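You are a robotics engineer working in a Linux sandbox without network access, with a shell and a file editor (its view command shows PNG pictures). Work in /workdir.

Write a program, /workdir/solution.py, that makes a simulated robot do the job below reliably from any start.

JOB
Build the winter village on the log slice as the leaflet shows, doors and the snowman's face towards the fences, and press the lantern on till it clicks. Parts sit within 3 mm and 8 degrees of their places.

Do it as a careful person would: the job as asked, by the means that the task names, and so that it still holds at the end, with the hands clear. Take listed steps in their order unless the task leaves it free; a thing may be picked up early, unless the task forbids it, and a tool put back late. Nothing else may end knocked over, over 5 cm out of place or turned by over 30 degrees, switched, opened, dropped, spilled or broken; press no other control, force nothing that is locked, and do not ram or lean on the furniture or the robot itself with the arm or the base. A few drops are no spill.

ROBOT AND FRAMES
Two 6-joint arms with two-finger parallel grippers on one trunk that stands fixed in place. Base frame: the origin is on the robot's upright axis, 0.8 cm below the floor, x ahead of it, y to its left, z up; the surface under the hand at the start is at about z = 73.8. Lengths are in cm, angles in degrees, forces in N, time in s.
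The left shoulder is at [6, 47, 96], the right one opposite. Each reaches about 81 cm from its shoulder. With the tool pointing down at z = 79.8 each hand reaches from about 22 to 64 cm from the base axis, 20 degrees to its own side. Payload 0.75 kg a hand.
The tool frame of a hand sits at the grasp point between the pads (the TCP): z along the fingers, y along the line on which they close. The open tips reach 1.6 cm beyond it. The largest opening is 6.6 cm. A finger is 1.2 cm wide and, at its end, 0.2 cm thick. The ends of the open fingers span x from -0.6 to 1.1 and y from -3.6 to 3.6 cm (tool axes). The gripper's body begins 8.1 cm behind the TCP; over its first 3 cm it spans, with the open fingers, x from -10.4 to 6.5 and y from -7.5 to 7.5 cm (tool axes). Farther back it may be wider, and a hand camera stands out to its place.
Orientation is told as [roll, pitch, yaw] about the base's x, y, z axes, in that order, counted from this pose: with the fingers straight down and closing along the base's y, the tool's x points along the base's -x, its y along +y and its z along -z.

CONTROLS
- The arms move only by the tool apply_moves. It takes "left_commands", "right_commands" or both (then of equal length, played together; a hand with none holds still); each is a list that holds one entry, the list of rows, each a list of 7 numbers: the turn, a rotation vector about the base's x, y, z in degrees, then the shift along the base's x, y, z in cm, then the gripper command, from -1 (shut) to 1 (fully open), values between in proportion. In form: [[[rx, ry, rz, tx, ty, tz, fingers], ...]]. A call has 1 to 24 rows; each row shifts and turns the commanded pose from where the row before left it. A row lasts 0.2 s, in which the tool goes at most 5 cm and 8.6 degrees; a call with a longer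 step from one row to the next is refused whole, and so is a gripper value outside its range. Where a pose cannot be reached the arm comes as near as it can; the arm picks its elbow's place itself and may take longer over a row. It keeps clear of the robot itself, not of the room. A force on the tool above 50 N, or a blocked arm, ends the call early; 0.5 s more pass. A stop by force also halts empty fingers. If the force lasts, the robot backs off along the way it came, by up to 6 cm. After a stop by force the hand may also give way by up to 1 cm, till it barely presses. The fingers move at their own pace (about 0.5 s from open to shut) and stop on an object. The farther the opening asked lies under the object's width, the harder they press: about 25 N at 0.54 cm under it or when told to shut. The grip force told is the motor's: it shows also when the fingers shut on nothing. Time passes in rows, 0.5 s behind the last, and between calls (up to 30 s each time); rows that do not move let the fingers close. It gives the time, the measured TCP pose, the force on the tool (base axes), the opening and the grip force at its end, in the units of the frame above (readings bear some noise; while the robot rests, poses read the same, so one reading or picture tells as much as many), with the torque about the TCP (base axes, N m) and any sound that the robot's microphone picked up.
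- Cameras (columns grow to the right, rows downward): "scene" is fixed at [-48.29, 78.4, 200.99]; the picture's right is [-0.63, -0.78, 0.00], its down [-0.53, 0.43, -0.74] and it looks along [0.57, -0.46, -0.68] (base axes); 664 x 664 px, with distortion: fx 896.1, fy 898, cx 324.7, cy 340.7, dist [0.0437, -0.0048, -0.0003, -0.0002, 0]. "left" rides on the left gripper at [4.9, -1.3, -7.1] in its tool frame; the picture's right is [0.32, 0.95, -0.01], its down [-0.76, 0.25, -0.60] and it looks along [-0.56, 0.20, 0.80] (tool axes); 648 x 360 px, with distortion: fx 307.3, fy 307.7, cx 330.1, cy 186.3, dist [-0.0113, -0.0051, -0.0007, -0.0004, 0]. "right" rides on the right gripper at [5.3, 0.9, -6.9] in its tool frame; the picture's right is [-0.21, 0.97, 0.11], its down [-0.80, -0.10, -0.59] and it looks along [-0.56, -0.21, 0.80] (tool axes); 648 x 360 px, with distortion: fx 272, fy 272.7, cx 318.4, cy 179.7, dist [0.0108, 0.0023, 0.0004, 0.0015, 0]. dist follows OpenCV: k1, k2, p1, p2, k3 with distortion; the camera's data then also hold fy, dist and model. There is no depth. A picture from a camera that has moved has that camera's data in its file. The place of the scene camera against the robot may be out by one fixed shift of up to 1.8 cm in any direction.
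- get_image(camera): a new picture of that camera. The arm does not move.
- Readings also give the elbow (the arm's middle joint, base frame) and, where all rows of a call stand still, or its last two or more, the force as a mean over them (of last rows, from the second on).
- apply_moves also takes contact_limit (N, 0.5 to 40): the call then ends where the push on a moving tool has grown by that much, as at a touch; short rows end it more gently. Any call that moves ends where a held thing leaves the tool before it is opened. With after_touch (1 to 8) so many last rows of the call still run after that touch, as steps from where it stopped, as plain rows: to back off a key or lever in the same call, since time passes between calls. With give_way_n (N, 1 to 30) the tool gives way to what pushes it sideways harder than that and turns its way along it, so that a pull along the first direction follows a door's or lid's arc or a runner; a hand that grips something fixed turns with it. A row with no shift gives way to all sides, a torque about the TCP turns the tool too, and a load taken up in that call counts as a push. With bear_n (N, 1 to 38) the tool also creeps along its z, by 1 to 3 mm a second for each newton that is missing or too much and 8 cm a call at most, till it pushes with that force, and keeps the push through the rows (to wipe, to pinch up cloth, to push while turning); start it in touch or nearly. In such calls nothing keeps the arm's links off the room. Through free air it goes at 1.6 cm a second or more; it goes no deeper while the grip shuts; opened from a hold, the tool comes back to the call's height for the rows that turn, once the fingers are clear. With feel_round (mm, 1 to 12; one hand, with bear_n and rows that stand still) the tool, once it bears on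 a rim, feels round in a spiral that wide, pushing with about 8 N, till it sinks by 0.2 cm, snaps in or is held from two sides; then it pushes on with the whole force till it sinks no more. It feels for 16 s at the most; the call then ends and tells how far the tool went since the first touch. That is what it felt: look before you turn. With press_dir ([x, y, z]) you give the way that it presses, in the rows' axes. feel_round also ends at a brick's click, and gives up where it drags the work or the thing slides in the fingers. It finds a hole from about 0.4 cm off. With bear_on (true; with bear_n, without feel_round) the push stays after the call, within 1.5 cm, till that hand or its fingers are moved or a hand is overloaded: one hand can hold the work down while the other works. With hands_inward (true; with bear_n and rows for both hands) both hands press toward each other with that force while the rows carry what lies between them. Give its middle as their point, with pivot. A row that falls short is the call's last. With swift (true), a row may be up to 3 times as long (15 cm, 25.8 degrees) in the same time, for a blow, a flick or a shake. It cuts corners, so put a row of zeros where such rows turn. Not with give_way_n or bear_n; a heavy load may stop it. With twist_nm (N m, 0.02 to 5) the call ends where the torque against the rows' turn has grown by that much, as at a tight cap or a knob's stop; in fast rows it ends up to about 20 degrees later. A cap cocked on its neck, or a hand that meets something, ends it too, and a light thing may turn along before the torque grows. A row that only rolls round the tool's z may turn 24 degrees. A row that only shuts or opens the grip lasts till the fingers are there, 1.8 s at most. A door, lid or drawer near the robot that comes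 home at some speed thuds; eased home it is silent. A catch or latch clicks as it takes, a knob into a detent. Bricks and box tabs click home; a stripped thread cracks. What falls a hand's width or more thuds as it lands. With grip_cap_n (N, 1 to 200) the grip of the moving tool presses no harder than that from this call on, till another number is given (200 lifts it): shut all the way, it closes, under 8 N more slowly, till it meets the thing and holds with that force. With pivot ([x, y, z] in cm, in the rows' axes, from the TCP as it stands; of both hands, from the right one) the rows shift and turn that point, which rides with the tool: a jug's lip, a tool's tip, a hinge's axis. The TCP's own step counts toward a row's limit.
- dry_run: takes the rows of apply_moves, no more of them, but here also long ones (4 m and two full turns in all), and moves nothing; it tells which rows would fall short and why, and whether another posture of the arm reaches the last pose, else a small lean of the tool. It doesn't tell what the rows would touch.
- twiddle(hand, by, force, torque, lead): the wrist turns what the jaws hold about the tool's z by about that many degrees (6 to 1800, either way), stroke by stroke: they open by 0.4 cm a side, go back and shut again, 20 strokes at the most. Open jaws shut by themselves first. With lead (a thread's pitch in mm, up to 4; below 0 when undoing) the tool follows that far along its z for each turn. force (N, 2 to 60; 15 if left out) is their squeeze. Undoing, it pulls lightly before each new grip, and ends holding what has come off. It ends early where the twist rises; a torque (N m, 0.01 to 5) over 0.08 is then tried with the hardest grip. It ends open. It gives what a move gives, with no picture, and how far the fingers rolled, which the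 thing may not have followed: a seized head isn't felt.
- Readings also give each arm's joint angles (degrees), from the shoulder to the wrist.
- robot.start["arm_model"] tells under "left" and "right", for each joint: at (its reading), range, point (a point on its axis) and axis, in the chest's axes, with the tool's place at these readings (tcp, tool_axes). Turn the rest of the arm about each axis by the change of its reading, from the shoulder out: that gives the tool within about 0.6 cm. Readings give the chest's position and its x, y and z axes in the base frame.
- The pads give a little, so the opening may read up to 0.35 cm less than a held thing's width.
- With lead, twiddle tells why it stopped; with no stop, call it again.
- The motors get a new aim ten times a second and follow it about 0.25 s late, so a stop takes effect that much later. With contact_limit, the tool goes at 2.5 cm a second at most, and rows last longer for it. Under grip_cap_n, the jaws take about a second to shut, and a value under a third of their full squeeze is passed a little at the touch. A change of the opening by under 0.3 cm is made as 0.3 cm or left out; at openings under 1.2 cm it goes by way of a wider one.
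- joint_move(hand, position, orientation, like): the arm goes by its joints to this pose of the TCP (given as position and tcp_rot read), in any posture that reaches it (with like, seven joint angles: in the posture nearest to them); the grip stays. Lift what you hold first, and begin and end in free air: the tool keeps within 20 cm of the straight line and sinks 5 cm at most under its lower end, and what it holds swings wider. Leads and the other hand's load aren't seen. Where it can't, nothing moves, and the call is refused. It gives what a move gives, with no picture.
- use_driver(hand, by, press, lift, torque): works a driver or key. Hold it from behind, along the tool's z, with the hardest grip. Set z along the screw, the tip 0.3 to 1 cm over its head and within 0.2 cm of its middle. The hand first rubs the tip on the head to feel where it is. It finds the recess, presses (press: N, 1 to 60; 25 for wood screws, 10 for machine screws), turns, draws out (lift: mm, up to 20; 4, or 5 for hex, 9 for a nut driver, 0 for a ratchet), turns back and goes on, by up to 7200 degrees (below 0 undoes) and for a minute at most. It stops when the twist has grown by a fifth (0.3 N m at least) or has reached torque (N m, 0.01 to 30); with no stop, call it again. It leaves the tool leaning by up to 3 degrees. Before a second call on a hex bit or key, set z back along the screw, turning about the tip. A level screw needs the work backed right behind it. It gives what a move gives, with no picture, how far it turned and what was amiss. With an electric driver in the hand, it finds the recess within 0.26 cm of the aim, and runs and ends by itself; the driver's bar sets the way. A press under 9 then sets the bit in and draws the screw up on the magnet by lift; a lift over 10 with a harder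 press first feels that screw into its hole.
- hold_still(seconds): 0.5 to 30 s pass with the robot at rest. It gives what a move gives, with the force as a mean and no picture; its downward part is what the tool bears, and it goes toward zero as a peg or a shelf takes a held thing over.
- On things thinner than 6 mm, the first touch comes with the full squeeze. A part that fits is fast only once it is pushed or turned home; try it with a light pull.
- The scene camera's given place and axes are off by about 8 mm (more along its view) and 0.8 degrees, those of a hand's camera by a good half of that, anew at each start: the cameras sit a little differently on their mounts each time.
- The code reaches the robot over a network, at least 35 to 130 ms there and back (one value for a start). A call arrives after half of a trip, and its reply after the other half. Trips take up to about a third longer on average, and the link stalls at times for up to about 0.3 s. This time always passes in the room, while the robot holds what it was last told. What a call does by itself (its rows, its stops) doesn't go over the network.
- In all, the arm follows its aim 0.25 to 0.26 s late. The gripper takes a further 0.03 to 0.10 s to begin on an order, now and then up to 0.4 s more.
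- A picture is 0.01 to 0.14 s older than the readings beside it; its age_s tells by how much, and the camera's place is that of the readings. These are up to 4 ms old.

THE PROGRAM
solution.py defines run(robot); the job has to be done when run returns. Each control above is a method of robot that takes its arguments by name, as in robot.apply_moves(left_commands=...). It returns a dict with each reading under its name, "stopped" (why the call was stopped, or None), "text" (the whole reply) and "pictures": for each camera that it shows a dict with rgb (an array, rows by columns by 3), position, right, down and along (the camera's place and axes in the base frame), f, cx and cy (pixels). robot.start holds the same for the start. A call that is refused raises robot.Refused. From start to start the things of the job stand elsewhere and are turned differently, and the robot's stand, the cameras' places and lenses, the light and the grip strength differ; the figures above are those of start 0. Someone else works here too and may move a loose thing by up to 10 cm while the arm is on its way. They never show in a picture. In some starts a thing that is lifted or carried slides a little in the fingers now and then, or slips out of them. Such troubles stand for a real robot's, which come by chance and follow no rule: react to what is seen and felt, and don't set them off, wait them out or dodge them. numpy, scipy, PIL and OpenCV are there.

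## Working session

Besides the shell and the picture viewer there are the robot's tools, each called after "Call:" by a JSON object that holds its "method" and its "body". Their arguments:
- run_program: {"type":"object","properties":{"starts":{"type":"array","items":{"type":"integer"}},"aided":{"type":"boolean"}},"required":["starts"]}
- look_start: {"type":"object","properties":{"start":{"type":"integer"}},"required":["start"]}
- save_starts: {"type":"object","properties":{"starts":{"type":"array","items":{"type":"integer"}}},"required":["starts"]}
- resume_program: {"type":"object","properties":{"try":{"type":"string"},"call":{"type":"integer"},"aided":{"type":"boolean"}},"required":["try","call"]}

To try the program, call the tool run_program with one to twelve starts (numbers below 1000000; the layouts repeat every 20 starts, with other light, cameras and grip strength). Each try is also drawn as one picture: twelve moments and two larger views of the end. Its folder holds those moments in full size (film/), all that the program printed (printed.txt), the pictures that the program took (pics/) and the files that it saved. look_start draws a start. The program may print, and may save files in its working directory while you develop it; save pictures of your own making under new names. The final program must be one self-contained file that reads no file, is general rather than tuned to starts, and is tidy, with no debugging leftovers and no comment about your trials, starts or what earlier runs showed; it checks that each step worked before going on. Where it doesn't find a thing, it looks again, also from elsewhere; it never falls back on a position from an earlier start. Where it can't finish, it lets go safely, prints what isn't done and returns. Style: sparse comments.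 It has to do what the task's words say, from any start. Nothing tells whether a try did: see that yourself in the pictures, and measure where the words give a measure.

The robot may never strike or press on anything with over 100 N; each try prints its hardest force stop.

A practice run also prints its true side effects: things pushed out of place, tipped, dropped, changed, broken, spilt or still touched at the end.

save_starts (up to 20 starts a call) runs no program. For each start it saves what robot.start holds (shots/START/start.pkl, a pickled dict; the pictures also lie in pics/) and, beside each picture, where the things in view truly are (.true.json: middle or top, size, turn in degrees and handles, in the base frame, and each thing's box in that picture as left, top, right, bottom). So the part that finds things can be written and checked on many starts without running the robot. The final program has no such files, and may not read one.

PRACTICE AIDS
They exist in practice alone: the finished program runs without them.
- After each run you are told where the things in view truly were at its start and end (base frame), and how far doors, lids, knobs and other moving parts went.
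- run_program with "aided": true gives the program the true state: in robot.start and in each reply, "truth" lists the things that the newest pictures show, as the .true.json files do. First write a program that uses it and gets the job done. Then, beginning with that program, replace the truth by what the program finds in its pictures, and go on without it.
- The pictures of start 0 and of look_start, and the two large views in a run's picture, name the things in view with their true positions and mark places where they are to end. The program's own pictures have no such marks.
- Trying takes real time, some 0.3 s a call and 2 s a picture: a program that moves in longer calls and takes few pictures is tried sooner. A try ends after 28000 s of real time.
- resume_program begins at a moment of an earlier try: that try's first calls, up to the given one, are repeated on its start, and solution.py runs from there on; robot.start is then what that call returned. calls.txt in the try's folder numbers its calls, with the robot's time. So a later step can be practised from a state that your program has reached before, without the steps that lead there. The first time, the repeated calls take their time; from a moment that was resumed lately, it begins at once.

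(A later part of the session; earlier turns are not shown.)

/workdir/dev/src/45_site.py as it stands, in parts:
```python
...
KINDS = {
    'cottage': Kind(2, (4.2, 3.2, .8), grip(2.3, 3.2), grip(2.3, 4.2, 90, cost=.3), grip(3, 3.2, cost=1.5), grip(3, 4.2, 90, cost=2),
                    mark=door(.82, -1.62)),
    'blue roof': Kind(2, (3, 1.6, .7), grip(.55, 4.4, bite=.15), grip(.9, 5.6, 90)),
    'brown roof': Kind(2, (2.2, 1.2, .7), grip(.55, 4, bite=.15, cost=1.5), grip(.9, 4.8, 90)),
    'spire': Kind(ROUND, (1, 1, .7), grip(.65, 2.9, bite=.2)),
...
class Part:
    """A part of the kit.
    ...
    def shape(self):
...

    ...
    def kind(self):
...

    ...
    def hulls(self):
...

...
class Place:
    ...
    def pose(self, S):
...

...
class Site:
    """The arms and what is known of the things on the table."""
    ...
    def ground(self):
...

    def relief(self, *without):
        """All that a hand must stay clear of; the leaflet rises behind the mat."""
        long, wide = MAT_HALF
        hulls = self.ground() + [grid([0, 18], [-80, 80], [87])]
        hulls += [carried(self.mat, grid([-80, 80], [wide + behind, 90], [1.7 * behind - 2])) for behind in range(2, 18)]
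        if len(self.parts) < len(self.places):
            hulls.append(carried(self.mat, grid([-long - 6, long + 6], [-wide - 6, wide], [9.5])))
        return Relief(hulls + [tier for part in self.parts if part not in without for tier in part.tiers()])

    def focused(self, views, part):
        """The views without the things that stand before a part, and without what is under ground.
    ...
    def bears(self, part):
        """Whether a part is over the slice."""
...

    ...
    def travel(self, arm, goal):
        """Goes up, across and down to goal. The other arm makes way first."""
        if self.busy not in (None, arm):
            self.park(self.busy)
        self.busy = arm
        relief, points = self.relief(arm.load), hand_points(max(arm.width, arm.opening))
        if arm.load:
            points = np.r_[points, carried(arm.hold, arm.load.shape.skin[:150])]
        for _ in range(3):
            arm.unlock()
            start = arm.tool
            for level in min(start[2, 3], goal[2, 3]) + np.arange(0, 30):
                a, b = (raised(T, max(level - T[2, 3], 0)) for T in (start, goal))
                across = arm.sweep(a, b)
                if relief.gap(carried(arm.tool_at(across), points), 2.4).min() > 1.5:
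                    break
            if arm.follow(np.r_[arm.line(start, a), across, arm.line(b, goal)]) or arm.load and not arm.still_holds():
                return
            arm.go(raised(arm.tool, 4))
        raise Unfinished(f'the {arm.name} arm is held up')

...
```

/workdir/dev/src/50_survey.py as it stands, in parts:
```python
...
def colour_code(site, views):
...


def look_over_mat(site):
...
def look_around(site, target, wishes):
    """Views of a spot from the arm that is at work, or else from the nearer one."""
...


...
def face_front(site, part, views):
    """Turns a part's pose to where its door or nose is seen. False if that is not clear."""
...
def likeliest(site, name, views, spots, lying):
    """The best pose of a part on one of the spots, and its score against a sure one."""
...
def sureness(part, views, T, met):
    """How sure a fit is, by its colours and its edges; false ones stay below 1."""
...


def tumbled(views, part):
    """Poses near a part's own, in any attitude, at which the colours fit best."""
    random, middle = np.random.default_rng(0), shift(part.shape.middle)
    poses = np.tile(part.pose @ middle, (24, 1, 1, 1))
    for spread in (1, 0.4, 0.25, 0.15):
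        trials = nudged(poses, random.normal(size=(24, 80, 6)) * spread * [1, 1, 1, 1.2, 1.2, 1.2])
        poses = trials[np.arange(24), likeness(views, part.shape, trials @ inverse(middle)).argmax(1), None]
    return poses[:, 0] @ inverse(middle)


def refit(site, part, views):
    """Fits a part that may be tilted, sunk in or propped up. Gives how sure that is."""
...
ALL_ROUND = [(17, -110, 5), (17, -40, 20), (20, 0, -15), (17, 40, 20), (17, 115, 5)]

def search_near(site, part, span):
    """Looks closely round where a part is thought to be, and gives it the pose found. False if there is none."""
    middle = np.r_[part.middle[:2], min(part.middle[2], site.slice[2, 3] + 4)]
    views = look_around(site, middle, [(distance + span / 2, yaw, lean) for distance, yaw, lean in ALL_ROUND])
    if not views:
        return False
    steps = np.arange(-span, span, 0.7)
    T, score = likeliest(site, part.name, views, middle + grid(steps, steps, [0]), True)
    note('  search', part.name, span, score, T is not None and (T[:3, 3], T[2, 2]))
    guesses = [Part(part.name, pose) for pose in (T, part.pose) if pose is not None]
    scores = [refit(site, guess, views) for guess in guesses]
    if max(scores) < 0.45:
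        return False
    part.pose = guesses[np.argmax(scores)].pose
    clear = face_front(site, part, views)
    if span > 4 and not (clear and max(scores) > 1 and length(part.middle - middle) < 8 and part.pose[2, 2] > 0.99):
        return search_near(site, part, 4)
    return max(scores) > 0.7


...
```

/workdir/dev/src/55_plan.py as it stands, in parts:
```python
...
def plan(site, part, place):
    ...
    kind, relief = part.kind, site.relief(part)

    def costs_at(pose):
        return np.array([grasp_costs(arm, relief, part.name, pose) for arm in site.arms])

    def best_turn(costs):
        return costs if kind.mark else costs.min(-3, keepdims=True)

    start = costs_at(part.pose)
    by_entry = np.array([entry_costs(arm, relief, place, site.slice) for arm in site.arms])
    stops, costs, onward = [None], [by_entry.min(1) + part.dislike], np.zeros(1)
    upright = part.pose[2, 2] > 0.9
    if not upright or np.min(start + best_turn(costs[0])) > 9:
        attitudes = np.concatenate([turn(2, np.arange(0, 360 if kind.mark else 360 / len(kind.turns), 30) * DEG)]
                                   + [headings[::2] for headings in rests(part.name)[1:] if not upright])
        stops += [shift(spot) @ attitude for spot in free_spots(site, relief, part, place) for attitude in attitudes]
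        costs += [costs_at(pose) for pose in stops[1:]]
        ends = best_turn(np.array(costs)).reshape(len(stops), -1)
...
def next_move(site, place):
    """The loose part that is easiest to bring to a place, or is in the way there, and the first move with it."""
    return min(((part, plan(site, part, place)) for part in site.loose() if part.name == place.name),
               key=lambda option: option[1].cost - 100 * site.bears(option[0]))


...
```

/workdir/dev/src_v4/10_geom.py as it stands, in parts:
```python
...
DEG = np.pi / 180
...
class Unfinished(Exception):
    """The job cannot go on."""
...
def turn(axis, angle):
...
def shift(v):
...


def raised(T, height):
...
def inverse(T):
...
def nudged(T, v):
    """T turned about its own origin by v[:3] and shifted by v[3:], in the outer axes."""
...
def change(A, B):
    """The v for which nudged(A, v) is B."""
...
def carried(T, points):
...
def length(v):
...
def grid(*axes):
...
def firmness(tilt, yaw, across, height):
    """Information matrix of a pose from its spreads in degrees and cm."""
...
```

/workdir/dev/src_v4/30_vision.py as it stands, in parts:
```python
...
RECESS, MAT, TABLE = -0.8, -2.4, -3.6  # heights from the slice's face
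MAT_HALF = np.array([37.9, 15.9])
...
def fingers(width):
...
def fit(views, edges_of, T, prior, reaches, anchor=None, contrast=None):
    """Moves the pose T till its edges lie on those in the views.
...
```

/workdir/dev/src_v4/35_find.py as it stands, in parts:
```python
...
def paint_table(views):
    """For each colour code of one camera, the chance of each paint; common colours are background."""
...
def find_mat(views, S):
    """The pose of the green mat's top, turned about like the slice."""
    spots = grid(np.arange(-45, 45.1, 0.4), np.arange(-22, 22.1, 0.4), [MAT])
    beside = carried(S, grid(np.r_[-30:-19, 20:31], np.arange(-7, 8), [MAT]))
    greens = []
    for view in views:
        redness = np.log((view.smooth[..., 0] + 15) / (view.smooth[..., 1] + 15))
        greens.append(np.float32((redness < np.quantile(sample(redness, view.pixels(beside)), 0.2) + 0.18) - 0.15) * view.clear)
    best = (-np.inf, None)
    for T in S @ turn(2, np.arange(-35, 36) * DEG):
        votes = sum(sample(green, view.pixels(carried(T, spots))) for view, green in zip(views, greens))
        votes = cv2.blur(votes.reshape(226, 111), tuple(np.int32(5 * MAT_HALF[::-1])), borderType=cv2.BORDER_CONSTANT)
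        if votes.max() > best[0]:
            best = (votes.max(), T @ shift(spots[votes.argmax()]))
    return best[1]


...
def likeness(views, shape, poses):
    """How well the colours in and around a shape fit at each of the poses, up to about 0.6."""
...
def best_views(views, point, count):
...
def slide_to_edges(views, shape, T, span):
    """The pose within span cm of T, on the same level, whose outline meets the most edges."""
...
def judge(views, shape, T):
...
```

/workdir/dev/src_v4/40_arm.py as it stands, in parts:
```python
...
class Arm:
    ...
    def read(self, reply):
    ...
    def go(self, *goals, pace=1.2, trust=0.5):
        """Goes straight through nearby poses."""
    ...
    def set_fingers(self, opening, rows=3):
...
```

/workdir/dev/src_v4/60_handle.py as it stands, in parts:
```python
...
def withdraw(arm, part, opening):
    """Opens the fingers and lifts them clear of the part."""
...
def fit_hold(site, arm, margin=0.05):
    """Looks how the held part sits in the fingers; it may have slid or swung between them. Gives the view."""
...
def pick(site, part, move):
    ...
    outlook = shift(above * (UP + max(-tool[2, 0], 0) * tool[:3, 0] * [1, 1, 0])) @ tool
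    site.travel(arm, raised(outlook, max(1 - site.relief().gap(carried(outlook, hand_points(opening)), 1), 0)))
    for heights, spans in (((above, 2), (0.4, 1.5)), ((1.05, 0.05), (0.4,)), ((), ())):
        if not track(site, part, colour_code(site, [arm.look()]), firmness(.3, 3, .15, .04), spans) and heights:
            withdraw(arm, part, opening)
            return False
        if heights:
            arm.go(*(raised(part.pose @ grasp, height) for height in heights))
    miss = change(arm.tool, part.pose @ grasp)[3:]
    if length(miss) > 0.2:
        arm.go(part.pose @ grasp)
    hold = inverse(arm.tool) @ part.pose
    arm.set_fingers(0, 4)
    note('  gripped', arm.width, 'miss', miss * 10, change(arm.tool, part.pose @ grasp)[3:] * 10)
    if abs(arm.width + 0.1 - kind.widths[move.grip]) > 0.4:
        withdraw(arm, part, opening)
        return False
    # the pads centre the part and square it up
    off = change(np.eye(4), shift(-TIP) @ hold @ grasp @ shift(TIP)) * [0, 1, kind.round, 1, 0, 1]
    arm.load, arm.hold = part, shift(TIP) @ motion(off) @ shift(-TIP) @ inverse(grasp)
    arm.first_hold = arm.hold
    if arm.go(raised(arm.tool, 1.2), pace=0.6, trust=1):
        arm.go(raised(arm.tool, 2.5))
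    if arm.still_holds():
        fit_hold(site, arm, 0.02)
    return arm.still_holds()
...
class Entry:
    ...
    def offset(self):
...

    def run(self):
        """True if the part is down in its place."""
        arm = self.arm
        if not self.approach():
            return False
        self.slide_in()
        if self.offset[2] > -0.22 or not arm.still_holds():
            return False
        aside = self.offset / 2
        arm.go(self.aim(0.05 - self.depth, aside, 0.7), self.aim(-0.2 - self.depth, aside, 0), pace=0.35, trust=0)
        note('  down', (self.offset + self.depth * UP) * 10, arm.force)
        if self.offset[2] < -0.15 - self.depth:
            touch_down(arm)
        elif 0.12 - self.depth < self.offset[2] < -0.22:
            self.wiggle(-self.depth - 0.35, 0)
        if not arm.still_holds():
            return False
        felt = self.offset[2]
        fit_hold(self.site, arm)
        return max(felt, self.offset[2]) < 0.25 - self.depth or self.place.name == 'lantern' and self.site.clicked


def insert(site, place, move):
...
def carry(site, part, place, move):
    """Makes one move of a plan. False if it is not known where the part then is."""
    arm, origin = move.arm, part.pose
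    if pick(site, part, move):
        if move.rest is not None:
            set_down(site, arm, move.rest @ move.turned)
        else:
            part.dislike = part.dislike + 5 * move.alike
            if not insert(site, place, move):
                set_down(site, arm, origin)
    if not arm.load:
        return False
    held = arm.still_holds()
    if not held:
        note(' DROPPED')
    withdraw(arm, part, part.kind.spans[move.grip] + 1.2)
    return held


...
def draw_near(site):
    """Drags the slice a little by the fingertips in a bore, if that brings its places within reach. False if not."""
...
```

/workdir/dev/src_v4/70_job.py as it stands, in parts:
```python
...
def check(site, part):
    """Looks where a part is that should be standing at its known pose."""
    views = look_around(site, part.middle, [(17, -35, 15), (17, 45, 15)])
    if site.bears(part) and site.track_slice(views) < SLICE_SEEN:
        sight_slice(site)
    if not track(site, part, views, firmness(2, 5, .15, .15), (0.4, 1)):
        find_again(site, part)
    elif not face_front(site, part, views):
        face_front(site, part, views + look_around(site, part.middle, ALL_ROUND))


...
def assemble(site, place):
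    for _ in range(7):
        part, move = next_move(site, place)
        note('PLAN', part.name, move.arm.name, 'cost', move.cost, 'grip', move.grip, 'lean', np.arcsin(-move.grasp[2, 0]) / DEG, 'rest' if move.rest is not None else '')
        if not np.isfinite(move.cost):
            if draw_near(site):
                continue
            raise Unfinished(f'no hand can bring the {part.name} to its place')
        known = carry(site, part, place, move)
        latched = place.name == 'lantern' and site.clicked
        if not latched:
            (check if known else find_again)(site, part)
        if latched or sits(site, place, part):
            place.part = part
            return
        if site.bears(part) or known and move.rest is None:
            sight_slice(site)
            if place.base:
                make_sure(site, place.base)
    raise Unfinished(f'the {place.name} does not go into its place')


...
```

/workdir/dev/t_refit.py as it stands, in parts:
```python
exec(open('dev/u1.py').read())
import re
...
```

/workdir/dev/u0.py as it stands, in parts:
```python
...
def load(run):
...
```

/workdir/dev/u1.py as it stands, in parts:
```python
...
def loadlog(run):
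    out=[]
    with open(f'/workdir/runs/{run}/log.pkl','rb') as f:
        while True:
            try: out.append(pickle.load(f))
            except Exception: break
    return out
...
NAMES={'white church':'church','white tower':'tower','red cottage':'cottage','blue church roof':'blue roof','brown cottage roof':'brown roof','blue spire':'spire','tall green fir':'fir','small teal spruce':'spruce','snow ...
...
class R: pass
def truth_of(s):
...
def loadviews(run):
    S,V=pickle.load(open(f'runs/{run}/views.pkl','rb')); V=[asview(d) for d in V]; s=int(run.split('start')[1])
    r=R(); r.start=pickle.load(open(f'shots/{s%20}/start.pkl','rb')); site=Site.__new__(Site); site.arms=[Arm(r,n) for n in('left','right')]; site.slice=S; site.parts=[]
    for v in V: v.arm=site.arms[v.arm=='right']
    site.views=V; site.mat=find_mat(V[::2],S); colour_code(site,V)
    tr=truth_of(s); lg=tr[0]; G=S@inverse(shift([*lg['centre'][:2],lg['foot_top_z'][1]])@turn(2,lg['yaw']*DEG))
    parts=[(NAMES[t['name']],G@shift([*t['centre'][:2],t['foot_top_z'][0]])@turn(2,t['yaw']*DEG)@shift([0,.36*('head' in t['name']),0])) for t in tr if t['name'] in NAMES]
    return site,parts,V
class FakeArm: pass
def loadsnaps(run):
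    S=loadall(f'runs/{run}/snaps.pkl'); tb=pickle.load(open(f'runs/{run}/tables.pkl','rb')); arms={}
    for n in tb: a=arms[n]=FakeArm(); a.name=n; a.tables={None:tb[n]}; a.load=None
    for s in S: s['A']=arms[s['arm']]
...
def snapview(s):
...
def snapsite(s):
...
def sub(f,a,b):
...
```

```bash
cd /workdir && sed -n 1,104p dev/src/10_geom.py
```

```text
"""Builds the winter village on the log slice.

The arms are calibrated against the slice, every part is found by fitting its shape to the hand
cameras' pictures, and each step of the leaflet is checked before the next one begins.
Lengths are in cm and angles in radians; poses are 4 x 4 matrices in the base frame.
"""
import collections
import copy
import functools
import itertools

import cv2
import numpy as np
from scipy.spatial import ConvexHull
from scipy.spatial.transform import Rotation

DEG = np.pi / 180
UP = np.array([0.0, 0.0, 1.0])


class Unfinished(Exception):
    """The job cannot go on."""


# ---------------------------------------------------------------- geometry

def turn(axis, angle):
    angle = np.asarray(angle, float)
    i, j = (axis + 1) % 3, (axis + 2) % 3
    T = np.tile(np.eye(4), angle.shape + (1, 1))
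    T[..., i, i] = T[..., j, j] = np.cos(angle)
    T[..., j, i] = np.sin(angle)
    T[..., i, j] = -T[..., j, i]
    return T


def shift(v):
    v = np.asarray(v, float)
    T = np.tile(np.eye(4), v.shape[:-1] + (1, 1))
    T[..., :3, 3] = v
    return T


def raised(T, height):
    return shift(height * UP) @ T


def motion(v):
    """The pose with rotation vector v[:3] and position v[3:]."""
    v = np.asarray(v, float)
    T = shift(v[..., 3:])
    T[..., :3, :3] = Rotation.from_rotvec(v[..., :3]).as_matrix()
    return T


def inverse(T):
    out = np.zeros_like(T)
    out[..., :3, :3] = np.swapaxes(T[..., :3, :3], -1, -2)
    out[..., :3, 3:] = -out[..., :3, :3] @ T[..., :3, 3:]
    out[..., 3, 3] = 1
    return out


def nudged(T, v):
    """T turned about its own origin by v[:3] and shifted by v[3:], in the outer axes."""
    out = motion(v)
    out[..., :3, :3] = out[..., :3, :3] @ T[..., :3, :3]
    out[..., :3, 3] += T[..., :3, 3]
    return out


def change(A, B):
    """The v for which nudged(A, v) is B."""
    R = B[..., :3, :3] @ np.swapaxes(A[..., :3, :3], -1, -2)
    return np.concatenate([Rotation.from_matrix(R).as_rotvec(), B[..., :3, 3] - A[..., :3, 3]], -1)


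def carried(T, points):
    return points @ np.swapaxes(T[..., :3, :3], -1, -2) + T[..., None, :3, 3]


def length(v):
    return np.sqrt(np.sum(np.square(v), -1))


def unit(v):
    return v / (length(v)[..., None] + 1e-12)


def wrap(angle, period=2 * np.pi):
    return (angle + period / 2) % period - period / 2


def heading(T):
    return np.arctan2(T[..., 1, 0], T[..., 0, 0])


def grid(*axes):
    return np.stack(np.meshgrid(*axes, indexing='ij'), -1).reshape(-1, len(axes)).astype(float)


def firmness(tilt, yaw, across, height):
    """Information matrix of a pose from its spreads in degrees and cm."""
    return np.diag(np.array([tilt * DEG, tilt * DEG, yaw * DEG, across, across, height]) ** -2.0)
```

```bash
cd /workdir && cat > tmp/e4.py <<'EOF'
exec(open('dev/u1.py').read())
sub('50','''    poses = np.tile(part.pose @ middle, (24, 1, 1, 1))
    for spread in (1, 0.4, 0.25, 0.15):
        trials = nudged(poses, random.normal(size=(24, 80, 6)) * spread * [1, 1, 1, 1.2, 1.2, 1.2])
        poses = trials[np.arange(24), likeness(views, part.shape, trials @ inverse(middle)).argmax(1), None]
    return poses[:, 0] @ inverse(middle)
''','''    poses = np.tile(part.pose @ middle, (count, 1, 1))
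    for spread in (1, 0.4, 0.25, 0.15):
        trials = nudged(np.repeat(poses, 80, 0), random.normal(size=(count * 80, 6)) * spread).reshape(count, 80, 4, 4)
        poses = trials[np.arange(count), likeness(views, part.shape, trials @ inverse(middle)).argmax(1)]
    return poses @ inverse(middle)
''')
sub('50','def tumbled(views, part):','def tumbled(views, part, count=24):')
EOF
python3 tmp/e4.py; echo 015_start54 015_start59 015_start49 015_start41 015_start46 014_start36 014_start28 014_start25 | OMP_NUM_THREADS=1 xargs -P2 -n4 python3 dev/t_refit.py
```

```text
15/46 558 lamp 5 0.16 sure 0.41 [41.9 -0.  76.6] tilt 171 1s
15/46 569 lamp 5 0.05 sure 0.51 [44.1  5.9 75.4] tilt 117 1s
14/36 640 fir 5 1.85 sure 1.82 [53.8 -0.3 77.7] tilt 107 2s
14/36 651 fir 5 1.65 sure 1.77 [53.8 -0.2 77.7] tilt 107 2s
14/36 693 fir 5 0.92 sure 2.05 [55.9  6.  79.8] tilt 14 2s
14/36 703 fir 5 0.68 sure 1.90 [56.   6.1 79.8] tilt 11 2s
14/28 105 tower 5 0.74 sure 0.57 [54.5  7.4 78.3] tilt 1 1s
14/28 266 tower 5 0.26 sure 1.85 [57.6 20.3 78. ] tilt 1 1s
14/28 277 tower 5 1.53 sure 2.25 [57.6 20.3 78. ] tilt 0 2s
14/25 104 tower 5 2.18 sure 2.40 [ 43.3 -25.4  79.1] tilt 0 1s
14/25 468 snowman head 5 1.32 sure 1.77 [ 44.9 -21.7  76.1] tilt 0 3s
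14/25 479 snowman head 5 1.68 sure 2.16 [ 44.9 -21.7  76.1] tilt 1 4s
15/54 215 church 5 1.51 sure 2.29 [59.  31.8 76.5] tilt 0 2s
15/54 414 brown roof 5 0.23 sure 2.29 [ 49.7 -12.4  77. ] tilt 36 1s
15/54 424 brown roof 5 0.18 sure 2.21 [ 49.7 -12.3  77. ] tilt 36 1s
15/54 481 brown roof 5 0.27 sure 2.36 [ 49.7 -12.4  77. ] tilt 36 2s
15/54 501 brown roof 5 0.32 sure 2.37 [ 49.7 -12.3  77. ] tilt 35 1s
15/54 512 brown roof 5 0.25 sure 2.30 [ 49.7 -12.3  77. ] tilt 36 2s
15/54 856 fir 5 1.14 sure 2.16 [60.8  0.4 80.1] tilt 9 2s
15/59 104 tower 5 1.34 sure 1.99 [60.6 35.4 79.6] tilt 0 1s
15/59 711 spruce 5 1.50 sure 1.38 [47.3 17.9 79.1] tilt 85 2s
15/59 722 spruce 5 1.61 sure 1.29 [47.3 17.9 79.1] tilt 85 2s
15/59 742 spruce 5 0.53 sure 1.33 [47.5 17.4 78.4] tilt 66 2s
15/59 753 spruce 5 1.52 sure 1.67 [47.3 17.8 78.8] tilt 72 2s
15/49 671 fir 5 0.35 sure 0.28 [52.4 -0.5 75.2] tilt 128 2s
15/49 682 fir 5 0.00 sure 0.14 [43.4  2.6 79.9] tilt 38 2s
15/49 739 fir 5 0.00 sure -0.35 [25.9 60.  77.2] tilt 0 2s
15/49 750 fir 5 0.06 sure 0.45 [43.7 24.3 78.8] tilt 36 2s
15/49 761 fir 5 0.19 sure 0.70 [44.  23.6 79.8] tilt 34 2s
15/41 621 fir 5 2.31 sure 1.94 [ 64.4 -37.8  74.4] tilt 109 2s
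15/41 632 fir 5 1.98 sure 1.80 [ 64.5 -37.8  74.3] tilt 109 2s
```

```bash
cd /workdir && cat > tmp/e5.py <<'EOF'
exec(open('dev/u1.py').read())
f='/workdir/dev/src/50_survey.py'; s=open(f).read(); i=s.index('def search_near(')
s=s[:i]+'''def search_near(site, guess, span):
    """Looks closely round where a part is thought to be. Gives how sure the find is, and its pose."""
    middle = np.r_[guess.middle[:2], min(guess.middle[2], site.slice[2, 3] + 4)]
    views = look_around(site, middle, [(distance + span / 2, yaw, lean) for distance, yaw, lean in ALL_ROUND])
    if not views:
        return 0, None
    steps = np.arange(-span, span, 0.7)
    T, score = likeliest(site, guess.name, views, middle + grid(steps, steps, [0]), True)
    note('  search', guess.name, span, score, T is not None and (T[:3, 3], T[2, 2]))
    options = [Part(guess.name, pose) for pose in (T, guess.pose) if pose is not None]
    scores = [refit(site, option, views) for option in options]
    sure, found = max(scores), options[np.argmax(scores)]
    plain = face_front(site, found, views) and sure > 1.5 and length(found.middle - middle) < 8 and found.pose[2, 2] > 0.99
    return search_near(site, found, 4) if span > 4 and sure > 0.5 and not plain else (sure, found.pose)


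def mat_spots(site):
    return carried(site.mat, grid(np.arange(-48, 48, .7), np.arange(-24, 20, .7), [0]))


def search_mat(site, name, views=None):
    """Looks closely, one by one, at the likeliest spots for a part on or beside the mat."""
    views, spots = views or look_over_mat(site), mat_spots(site)
    for lying in (False, True, True):
        T, score = likeliest(site, name, views, spots, lying)
        note('  found', name, score, T is not None and T[:3, 3])
        if T is not None:
            guess = Part(name, T)
            spots = spots[length(spots[:, :2] - guess.middle[:2]) > 3]
            yield search_near(site, guess, 4)


def locate(site, part, first_finds):
    """Takes the first sure find of a part, or else the best one after a new look at the whole mat."""
    best = (0.7, None)
    for found in itertools.chain(first_finds, search_mat(site, part.name)):
        note('  sure', found[0])
        best = max(best, found, key=lambda option: option[0])
        if best[0] > 1.4:
            break
    if best[1] is None:
        raise Unfinished(f'the {part.name} cannot be found')
    part.pose = best[1]
    site.parts.append(part)


def survey(site):
    """Finds all parts: first those that are plain to see, so that they are not taken for the others."""
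    for _ in range(2):
        views, guess = look_over_mat(site), site.mat
        site.home, site.mat = site.slice, find_mat(views[::2], site.slice)
        note('  mat', change(guess, site.mat) / ([DEG] * 3 + [1] * 3))
        if length(change(guess, site.mat) * [0, 0, 30, 1, 1, 0]) < 5:
            break
    colour_code(site, views)
    for arm in site.arms:
        arm.tables[None] = paint_table([view for view in views if view.arm is arm])
    doubtful = []
    for name in sorted((place.name for place in site.places), key=list(KINDS).index):
        T, score = likeliest(site, name, views, mat_spots(site), False)
        note('  seen', name, score, T is not None and T[:3, 3])
        part = Part(name, T)
        if score > 1:
            site.parts.append(part)
        if score <= 1 or not face_front(site, part, best_views(views, part.middle, 12)):
            doubtful.append(part)
    for part in doubtful:
        site.parts = [other for other in site.parts if other is not part]
        locate(site, part, search_mat(site, part.name, views))
    site.post_hole = next(part.hulls()[0] for part in site.parts if part.name == 'lamp post')


def track(site, part, views, prior, spans=(0.4,), least=0.6):
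    """Fits a part near its known pose. False if it is not there."""
    views = site.focused(views, part)
    if not views:
        return False
    starts = [part.pose] + [slide_to_edges(views, part.shape, part.pose, span) for span in spans]
    if part.kind.round:
        starts = [shift((start - part.pose)[:3, 3]) @ part.pose for start in starts]
    fits = [fit(views, part.shape.edges, start, prior, [5, 3, 2, 2]) for start in starts]
    T, _, met = max(fits, key=lambda found: found[2] + 0.04 * (found is fits[0]))
    there = sureness(part, views, T, met) > least - 0.3 * part.faint
    note('   track', part.name, 'met %.2f judge %.2f' % (met, judge(views, part.shape, T) / part.kind.sure), change(part.pose, T) / ([DEG] * 3 + [.1] * 3))
    if there:
        part.pose = T
    return there


def find_again(site, part):
    """Looks for a part that is not where it was, in ever wider circles."""
    expected = part.middle
    site.parts.remove(part)
    locate(site, part, [search_near(site, part, 16)])
    part.faint = length(part.middle - expected) < 0.3
'''
open(f,'w').write(s)
sub('70','firmness(2, 5, .15, .15), (0.4, 1)):','firmness(2, 5, .15, .15), (0.4, 1), least=1):')
sub('35','''    spots = grid(np.arange(-45, 45.1, 0.4), np.arange(-22, 22.1, 0.4), [MAT])
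''','''    spots = grid(np.arange(-45, 45.1, 0.4), np.arange(-22, 22.1, 0.4), [MAT])
    central = length(spots[:, :2]).reshape(226, 111) < 6
''')
sub('35','np.arange(-35, 36) * DEG','np.arange(-25, 26) * DEG')
sub('35','''        votes = cv2.blur(votes.reshape(226, 111), tuple(np.int32(5 * MAT_HALF[::-1])), borderType=cv2.BORDER_CONSTANT)
''','''        votes = cv2.blur(votes.reshape(central.shape), tuple(np.int32(5 * MAT_HALF[::-1]))) + central
''')
sub('35','''"""The pose of the green mat's top, turned about like the slice."""''','''"""The pose of the green mat's top; the slice lies about its middle and along it."""''')
EOF
python3 tmp/e5.py; cat dev/q11.py; cat > dev/t_survey.py <<'EOF'
exec(open('dev/u1.py').read())
def note(*a): pass
for run in sys.argv[1:]:
    snaps,mat=pickle.load(open(f'runs/{run}/survey.pkl','rb')); tb=pickle.load(open(f'runs/{run}/tables.pkl','rb')); arms={}
    for n in tb: a=arms[n]=FakeArm(); a.name=n; a.tables={None:tb[n]}; a.load=None
    for s in snaps: s['A']=arms[s['arm']]; s['mat']=mat
    views=[snapview(s) for s in snaps]; site=snapsite(snaps[-1]); site.parts=[]; t0=time.time()
    st=loadlog(run)[0]; st=st[-1] if isinstance(st,tuple) else st
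    out=[]
    m2=find_mat(views[::2],site.slice); out.append('mat %s'%np.round(change(mat,m2)[2:5]/[DEG,1,1]))
    tr=truth_of(int(run.split('start')[1])); lg=tr[0]; G=site.slice@inverse(shift([*lg['centre'][:2],lg['foot_top_z'][1]])@turn(2,lg['yaw']*DEG))
    def what(p):
        d=[(length(carried(G,np.array([t['centre']]))[0,:2]-p.middle[:2]),NAMES[t['name']]) for t in tr if t['name'] in NAMES]; d=min(d)
        return 'ok' if d[0]<1.5 and d[1]==p.name else d[1] if d[0]<2 else '?'
    doubt=[]
    for name in sorted((place.name for place in site.places), key=list(KINDS).index):
        T,score=likeliest(site,name,views,mat_spots(site),False); p=Part(name,T)
        if score>1:
            site.parts.append(p)
            if what(p) not in ('ok','?'): out.append('WRONG %s=%s %.2f'%(name,what(p),score))
        else: doubt.append((name,score))
    for name,s0 in doubt:
        o=[]
        for lying in (True,False):
            T,score=likeliest(site,name,views,mat_spots(site),lying); p=Part(name,T); o.append('%.2f:%s'%(score,what(p)))
        site.parts.append(p); out.append('%s %.2f->%s|%s;'%(name,s0,o[1],o[0]))
    print(run,'%.0fs'%(time.time()-t0),*out,flush=True)
EOF
ls runs | grep "^01[45]_" | OMP_NUM_THREADS=1 timeout 570 xargs -P2 -n3 python3 dev/t_survey.py
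```

```text
exec(open('dev/u1.py').read())
for d in sorted(glob.glob('runs/01[45]_*')):
    S=loadsnaps(d[5:]); V=[s for s in S.values() if 'look_over_mat' in s['where']][:22]; C=[s for s in S.values() if 'calibrate' in s['where'] and 'fit_mount' not in s['where']]
    nx=S[min(k for k in S if k>V[-1]['n'])]; f=lambda M:(round(heading(inverse(V[0]['slice'])@M)/DEG),(inverse(V[0]['slice'])@M)[:2,3].round(1))
    print(d[14:],'scene',*f(V[0]['mat']),'survey',*f(nx['mat']),'calib',*f(find_mat([snapview(s) for s in C][::2],V[0]['slice'])),'abs',round(heading(nx['mat'])/DEG))
    pickle.dump((V,nx['mat']),open(d+'/survey.pkl','wb')) if all(s.pop('A') for s in V) else 0
014_start22 6s mat [0. 0. 0.]
014_start28 8s mat [0. 0. 0.] tower 0.39->0.18:snowman body|0.21:ok;
014_start23 6s mat [0. 0. 0.]
014_start30 9s mat [0. 0. 0.] fence 0.89->0.89:ok|1.09:ok;
014_start25 6s mat [0. 0. 0.]
014_start32 6s mat [0. 0. 0.]
014_start33 6s mat [0. 0. 0.]
014_start37 7s mat [0. 0. 0.] fir 0.24->0.24:ok|1.02:ok;
014_start34 6s mat [0. 0. 0.]
014_start38 5s mat [0. 0. 0.]
014_start36 5s mat [0. 0. 0.]
014_start39 5s mat [0. 0. 0.]
015_start40 8s mat [0. 0. 0.] tower 0.29->0.88:ok|0.88:ok; church 0.32->0.33:?|0.21:?; hat 0.91->0.91:ok|1.56:ok;
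015_start46 6s mat [0. 0. 0.]
015_start41 5s mat [0. 0. 0.]
015_start47 6s mat [0. 0. 0.] lantern 0.96->0.94:?|1.48:?;
015_start44 5s mat [0. 0. 0.]
015_start49 6s mat [0. 0. 0.]
015_start51 7s mat [0. 0. 0.] tower 0.92->0.92:ok|0.91:ok;
015_start56 6s mat [0. 0. 0.]
015_start54 5s mat [0. 0. 0.]
015_start58 7s mat [0. 0. 0.] fir 0.84->0.84:ok|0.96:ok;
015_start55 5s mat [0. 0. 0.]
015_start59 6s mat [0. 0. 0.]
```

```bash
cd /workdir && cat dev/rec.py | head -60; python3 - <<'EOF'
exec(open('dev/u1.py').read())
sub('50','''    for lying in (False, True, True):
        T, score = likeliest(site, name, views, spots, lying)''','''    for _ in range(3):
        T, score = likeliest(site, name, views, spots, True)''')
EOF
sed -n 1,25p dev/replay.py
```

```text
import pickle as _pickle, time as _time, os as _os
cv2.setNumThreads(1)
class Recorder:
    def __init__(s, robot):
        s.r = robot; s.start = robot.start; s.Refused = robot.Refused; s.n = 0; s.truth = {}
        s.f = open('log.pkl', 'wb'); _pickle.dump(('start', {}, robot.start), s.f); s.t = 0
    def __getattr__(s, name):
        def call(**k):
            try:
                o = getattr(s.r, name)(**k)
            except s.Refused as e:
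                _pickle.dump((name, k, str(e)), s.f); s.n += 1; note('REFUSED', e); raise
            _pickle.dump((name, k, o), s.f); s.f.flush(); s.n += 1; s.t = o.get('time_s', s.t); s.last = o
            extra = [l for l in o['text'].split('\n') if not l.startswith(('left_', 'right_', 'time_s', 'chest', 'taken')) and 'allow a turn' not in l and 'stops so far' not in l]
            if extra: note('  SAYS', ' | '.join(extra))
            return o
        return call
_R = None; _N = None
def note(*a):
    global _N
    if _N is None: _N = open('notes.txt', 'w')
    with np.printoptions(precision=2, suppress=True, linewidth=200):
        print('%4d %5.0f %4.0f' % (_R.n, _R.t, _time.process_time()), *[('%.2f' % x if isinstance(x, (float, np.floating)) else x) for x in a], file=_N, flush=True)
_run = run
def run(robot):
    global _R
    _R = Recorder(robot)
    try:
        _run(_R)
    except Exception:
        import traceback; note(traceback.format_exc()); print('CRASH')
"""python3 dev/replay.py RUN: replays the run's own solution.py on its log and dumps snapshots (snaps.pkl)."""
import sys, pickle, numpy as np, os, inspect
run=sys.argv[1]; os.chdir(f'/workdir/runs/{run}')
src=open('solution.py').read().split('import pickle as _pickle')[0]
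G={'__name__':'sol','note':lambda *a:None}; exec(compile(src,'solution.py','exec'),G)
f=open('log.pkl','rb'); out=open('snaps.pkl','wb')
class Refused(Exception): pass
class Rb:
    Refused=Refused; n=0
    def __init__(s): s.start=pickle.load(f)[2]
    def __getattr__(s,name):
        def call(**k):
            nm,kk,o=pickle.load(f); Rb.n+=1; assert nm==name,(Rb.n,nm,name); Rb.last=o
            if isinstance(o,str): raise Refused(o)
            return o
        return call
SITE=[]
_init=G['Site'].__init__
def init(s,r): SITE.append(s); _init(s,r)
G['Site'].__init__=init
_look=G['Arm'].look
def look(a):
    v=_look(a); s=SITE[0]; st=inspect.stack(0)
    part=next((fr.frame.f_locals['part'] for fr in st if fr.function=='assemble' and 'part' in fr.frame.f_locals),None)
    pickle.dump(dict(n=Rb.n,arm=a.name,where=[fr.function for fr in st[1:-2]],view={k:getattr(v,k) for k in('focal','middle','rgb','frame','clear','pose','q','width','tool')},
```

```bash
cd /workdir && python3 - <<'EOF'
exec(open('dev/u1.py').read())
for d in sorted(glob.glob('runs/01[45]_*')):
    r=R(); r.start=pickle.load(open(d+'/log.pkl','rb'))[2]; site=Site(r); snaps,mat=pickle.load(open(d+'/survey.pkl','rb'))
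    a,b=inverse(site.slice)@site.mat,inverse(snaps[0]['slice'])@mat
    print(d[-2:],np.round(change(b,a)[2:5]/[DEG,1,1]),end='; ')
EOF
```

```text
22 [ 0. -2. -0.]; 23 [-1. -0. -0.]; 25 [-1. -0.  0.]; 28 [-0.  0.  0.]; 30 [ 0. -1.  0.]; 32 [-0. -1.  0.]; 33 [ 1. -1.  1.]; 34 [-0.  0.  0.]; 36 [ 0. -0. -0.]; 37 [-0. -1. -0.]; 38 [-0. -0.  0.]; 39 [-0. -1. -1.]; 40 [12.  5. -1.]; 41 [-1.  0.  0.]; 44 [-0. -0.  0.]; 46 [-0. -0. -0.]; 47 [ 0. -1. -0.]; 49 [ 1. -1.  0.]; 51 [ 0. -0. -0.]; 54 [ 0. -1. -0.]; 55 [ 0.  0. -0.]; 56 [ 0.  0. -0.]; 58 [ 0. -0.  0.]; 59 [-0.  0.  0.]; 
```

```bash
cd /workdir && grep -h "robot's body\|would meet" runs/*/notes.txt | wc -l; grep -l "would meet" runs/*/notes.txt; python3 - <<'EOF'
exec(open('dev/u1.py').read())
import re
for f in glob.glob('runs/*/notes.txt'):
    ns=[int(l.split()[0]) for l in open(f) if 'would meet' in l]
    if not ns: continue
    try: L=loadlog(f.split('/')[1])
    except Exception: continue
    for n in ns[:6]:
        nm,k,o=L[n]; a=[x for x in k if 'commands' in x][0].split('_')[0]
        print(f.split('/')[1],n,a,o[a+'_position'],o[a+'_tcp_rot'],o[a+'_elbow'],[l for l in o['text'].split('\n') if 'meet' in l][0][:150])
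EOF
```

```text
13
runs/008_start11/notes.txt
runs/015_start51/notes.txt
015_start51 585 left [22.54, 41.04, 81.13] [-2.9, -5.9, 178.6] [9.6, 45.59, 126.3] left hand out of reach, approached as far as the arm can: row 4 (row 4: the arm would meet the robot's body; short by 0.7 cm and 0.0 degrees)
015_start51 587 left [22.54, 41.03, 81.11] [-2.9, -5.9, 178.6] [9.6, 45.59, 126.3] left hand out of reach, approached as far as the arm can: row 2 (row 2: the arm would meet the robot's body; short by 0.9 cm and 0.0 degrees)
015_start51 589 left [22.4, 41.0, 81.11] [-2.9, -5.9, 178.6] [9.5, 45.7, 126.38] left hand out of reach, approached as far as the arm can: row 3 (row 3: the arm would meet the robot's body; short by 1.0 cm and 0.0 degrees)
```

View /workdir/start0/pics/000_scene.png

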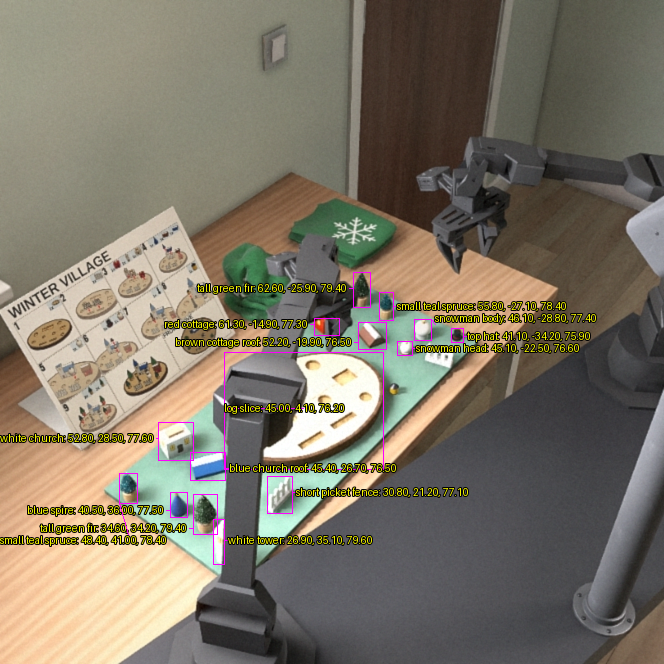

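```bash
cd /workdir && cat > tmp/e6.py <<'EOF'
exec(open('dev/u1.py').read())
sub('45','''        hulls = self.ground() + [grid([0, 18], [-80, 80], [87])]
''','''        hulls = self.ground() + [grid([0, 18], [-80, 80], [87])] + [arm.shoulder + grid([-7, 7], [-8, 8], [2]) for arm in self.arms]
''')
sub('55','''    start = costs_at(part.pose)
''','''    start = costs_at(part.pose) + part.dislike
''')
sub('55','''key=lambda option: option[1].cost - 100 * site.bears(option[0]))''','''key=lambda option: (not site.bears(option[0]), option[1].cost))''')
sub('60','''    miss = change(arm.tool, part.pose @ grasp)[3:]
    if length(miss) > 0.2:
        arm.go(part.pose @ grasp)
    hold = inverse(arm.tool) @ part.pose
    arm.set_fingers(0, 4)
    note('  gripped', arm.width, 'miss', miss * 10, change(arm.tool, part.pose @ grasp)[3:] * 10)
    if abs(arm.width + 0.1 - kind.widths[move.grip]) > 0.4:
        withdraw(arm, part, opening)
        return False
''','''    if length(change(arm.tool, part.pose @ grasp)[3:]) > 0.2:
        arm.go(part.pose @ grasp)
    hold = inverse(arm.tool) @ part.pose
    if length((hold @ grasp)[:3, 3]) < 0.7:
        arm.set_fingers(0, 4)
    note('  gripped', arm.width, 'miss', change(arm.tool, part.pose @ grasp)[3:] * 10)
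    if abs(arm.width + 0.1 - kind.widths[move.grip]) > 0.4:
        part.dislike = part.dislike + move.alike
        withdraw(arm, part, opening)
        return False
''')
sub('60','part.dislike + 5 * move.alike','part.dislike + 3 * move.alike')
sub('60','''        felt = self.offset[2]
        fit_hold(self.site, arm)
        return max(''','''        felt = self.offset[2]
        self.allow_for_floor()
        fit_hold(self.site, arm)
        self.allow_for_floor()
        return max(''')
sub('60','''    def run(self):
''','''    def allow_for_floor(self):
        """A part that seems to lie deeper than its seat has slid up between the fingers."""
        arm, excess = self.arm, -self.depth - self.offset[2]
        if excess > 0.3:
            arm.first_hold = arm.hold = inverse(arm.tool) @ raised(arm.tool @ arm.hold, excess - 0.1)

    def run(self):
''')
sub('70','''        if not np.isfinite(move.cost):
            if draw_near(site):
                continue
            raise Unfinished(f'no hand can bring the {part.name} to its place')
''','''        if not np.isfinite(move.cost):
            if not draw_near(site):
                if part.faint:
                    raise Unfinished(f'no hand can bring the {part.name} to its place')
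                find_again(site, part)
            continue
''')
EOF
python3 tmp/e6.py; grep -h gripped runs/01[45]_*/notes.txt | python3 -c "
import sys,re,numpy as np
m=np.array([np.linalg.norm(np.array(re.findall(r'\[([^\]]*)\]',l)[-1].split(),float)) for l in sys.stdin]); print(len(m),np.sort(m)[-12:])"
```

```text
461 [ 3.41234523  3.42336092  3.72228424  3.83318406  3.96310484  4.10630004
  4.15222832  4.1727449   4.21207787  4.25460927  4.31590083 37.60545306]
```

```bash
cd /workdir && python3 dev/lint.py; cat dev/src/*.py dev/rec.py > solution.py && python3 -c "import ast;ast.parse(open('solution.py').read())" && (echo 11 0 | OMP_NUM_THREADS=1 xargs -P2 -n1 python3 dev/t_plan.py | grep -v "^cottage \[") ; df -h /workdir | tail -1
```

```text
unused local lathe angles
unused local genexpr name
unused local gable long
unused local fingers width
unused local finger_edges along
unused local edges_of view
unused local send fingers
unused local go pace
unused local sweep marks
undefined top self
unused local relief without
unused local track prior
unused local entry_costs depth
unused local free_spots relief
unused local plan attitudes
unused local costs_at pose
unused local fit_hold loose
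unused globals {'_os'}
unused methods []
unused attrs {'last', 'low', 'truth'}
(0 0.0 0.0)=0 11 8s
(0 0.0 0.0)=0 0 9s ottage:R1/20*=8
/dev/vda        252G   30G   52G  37% /
```

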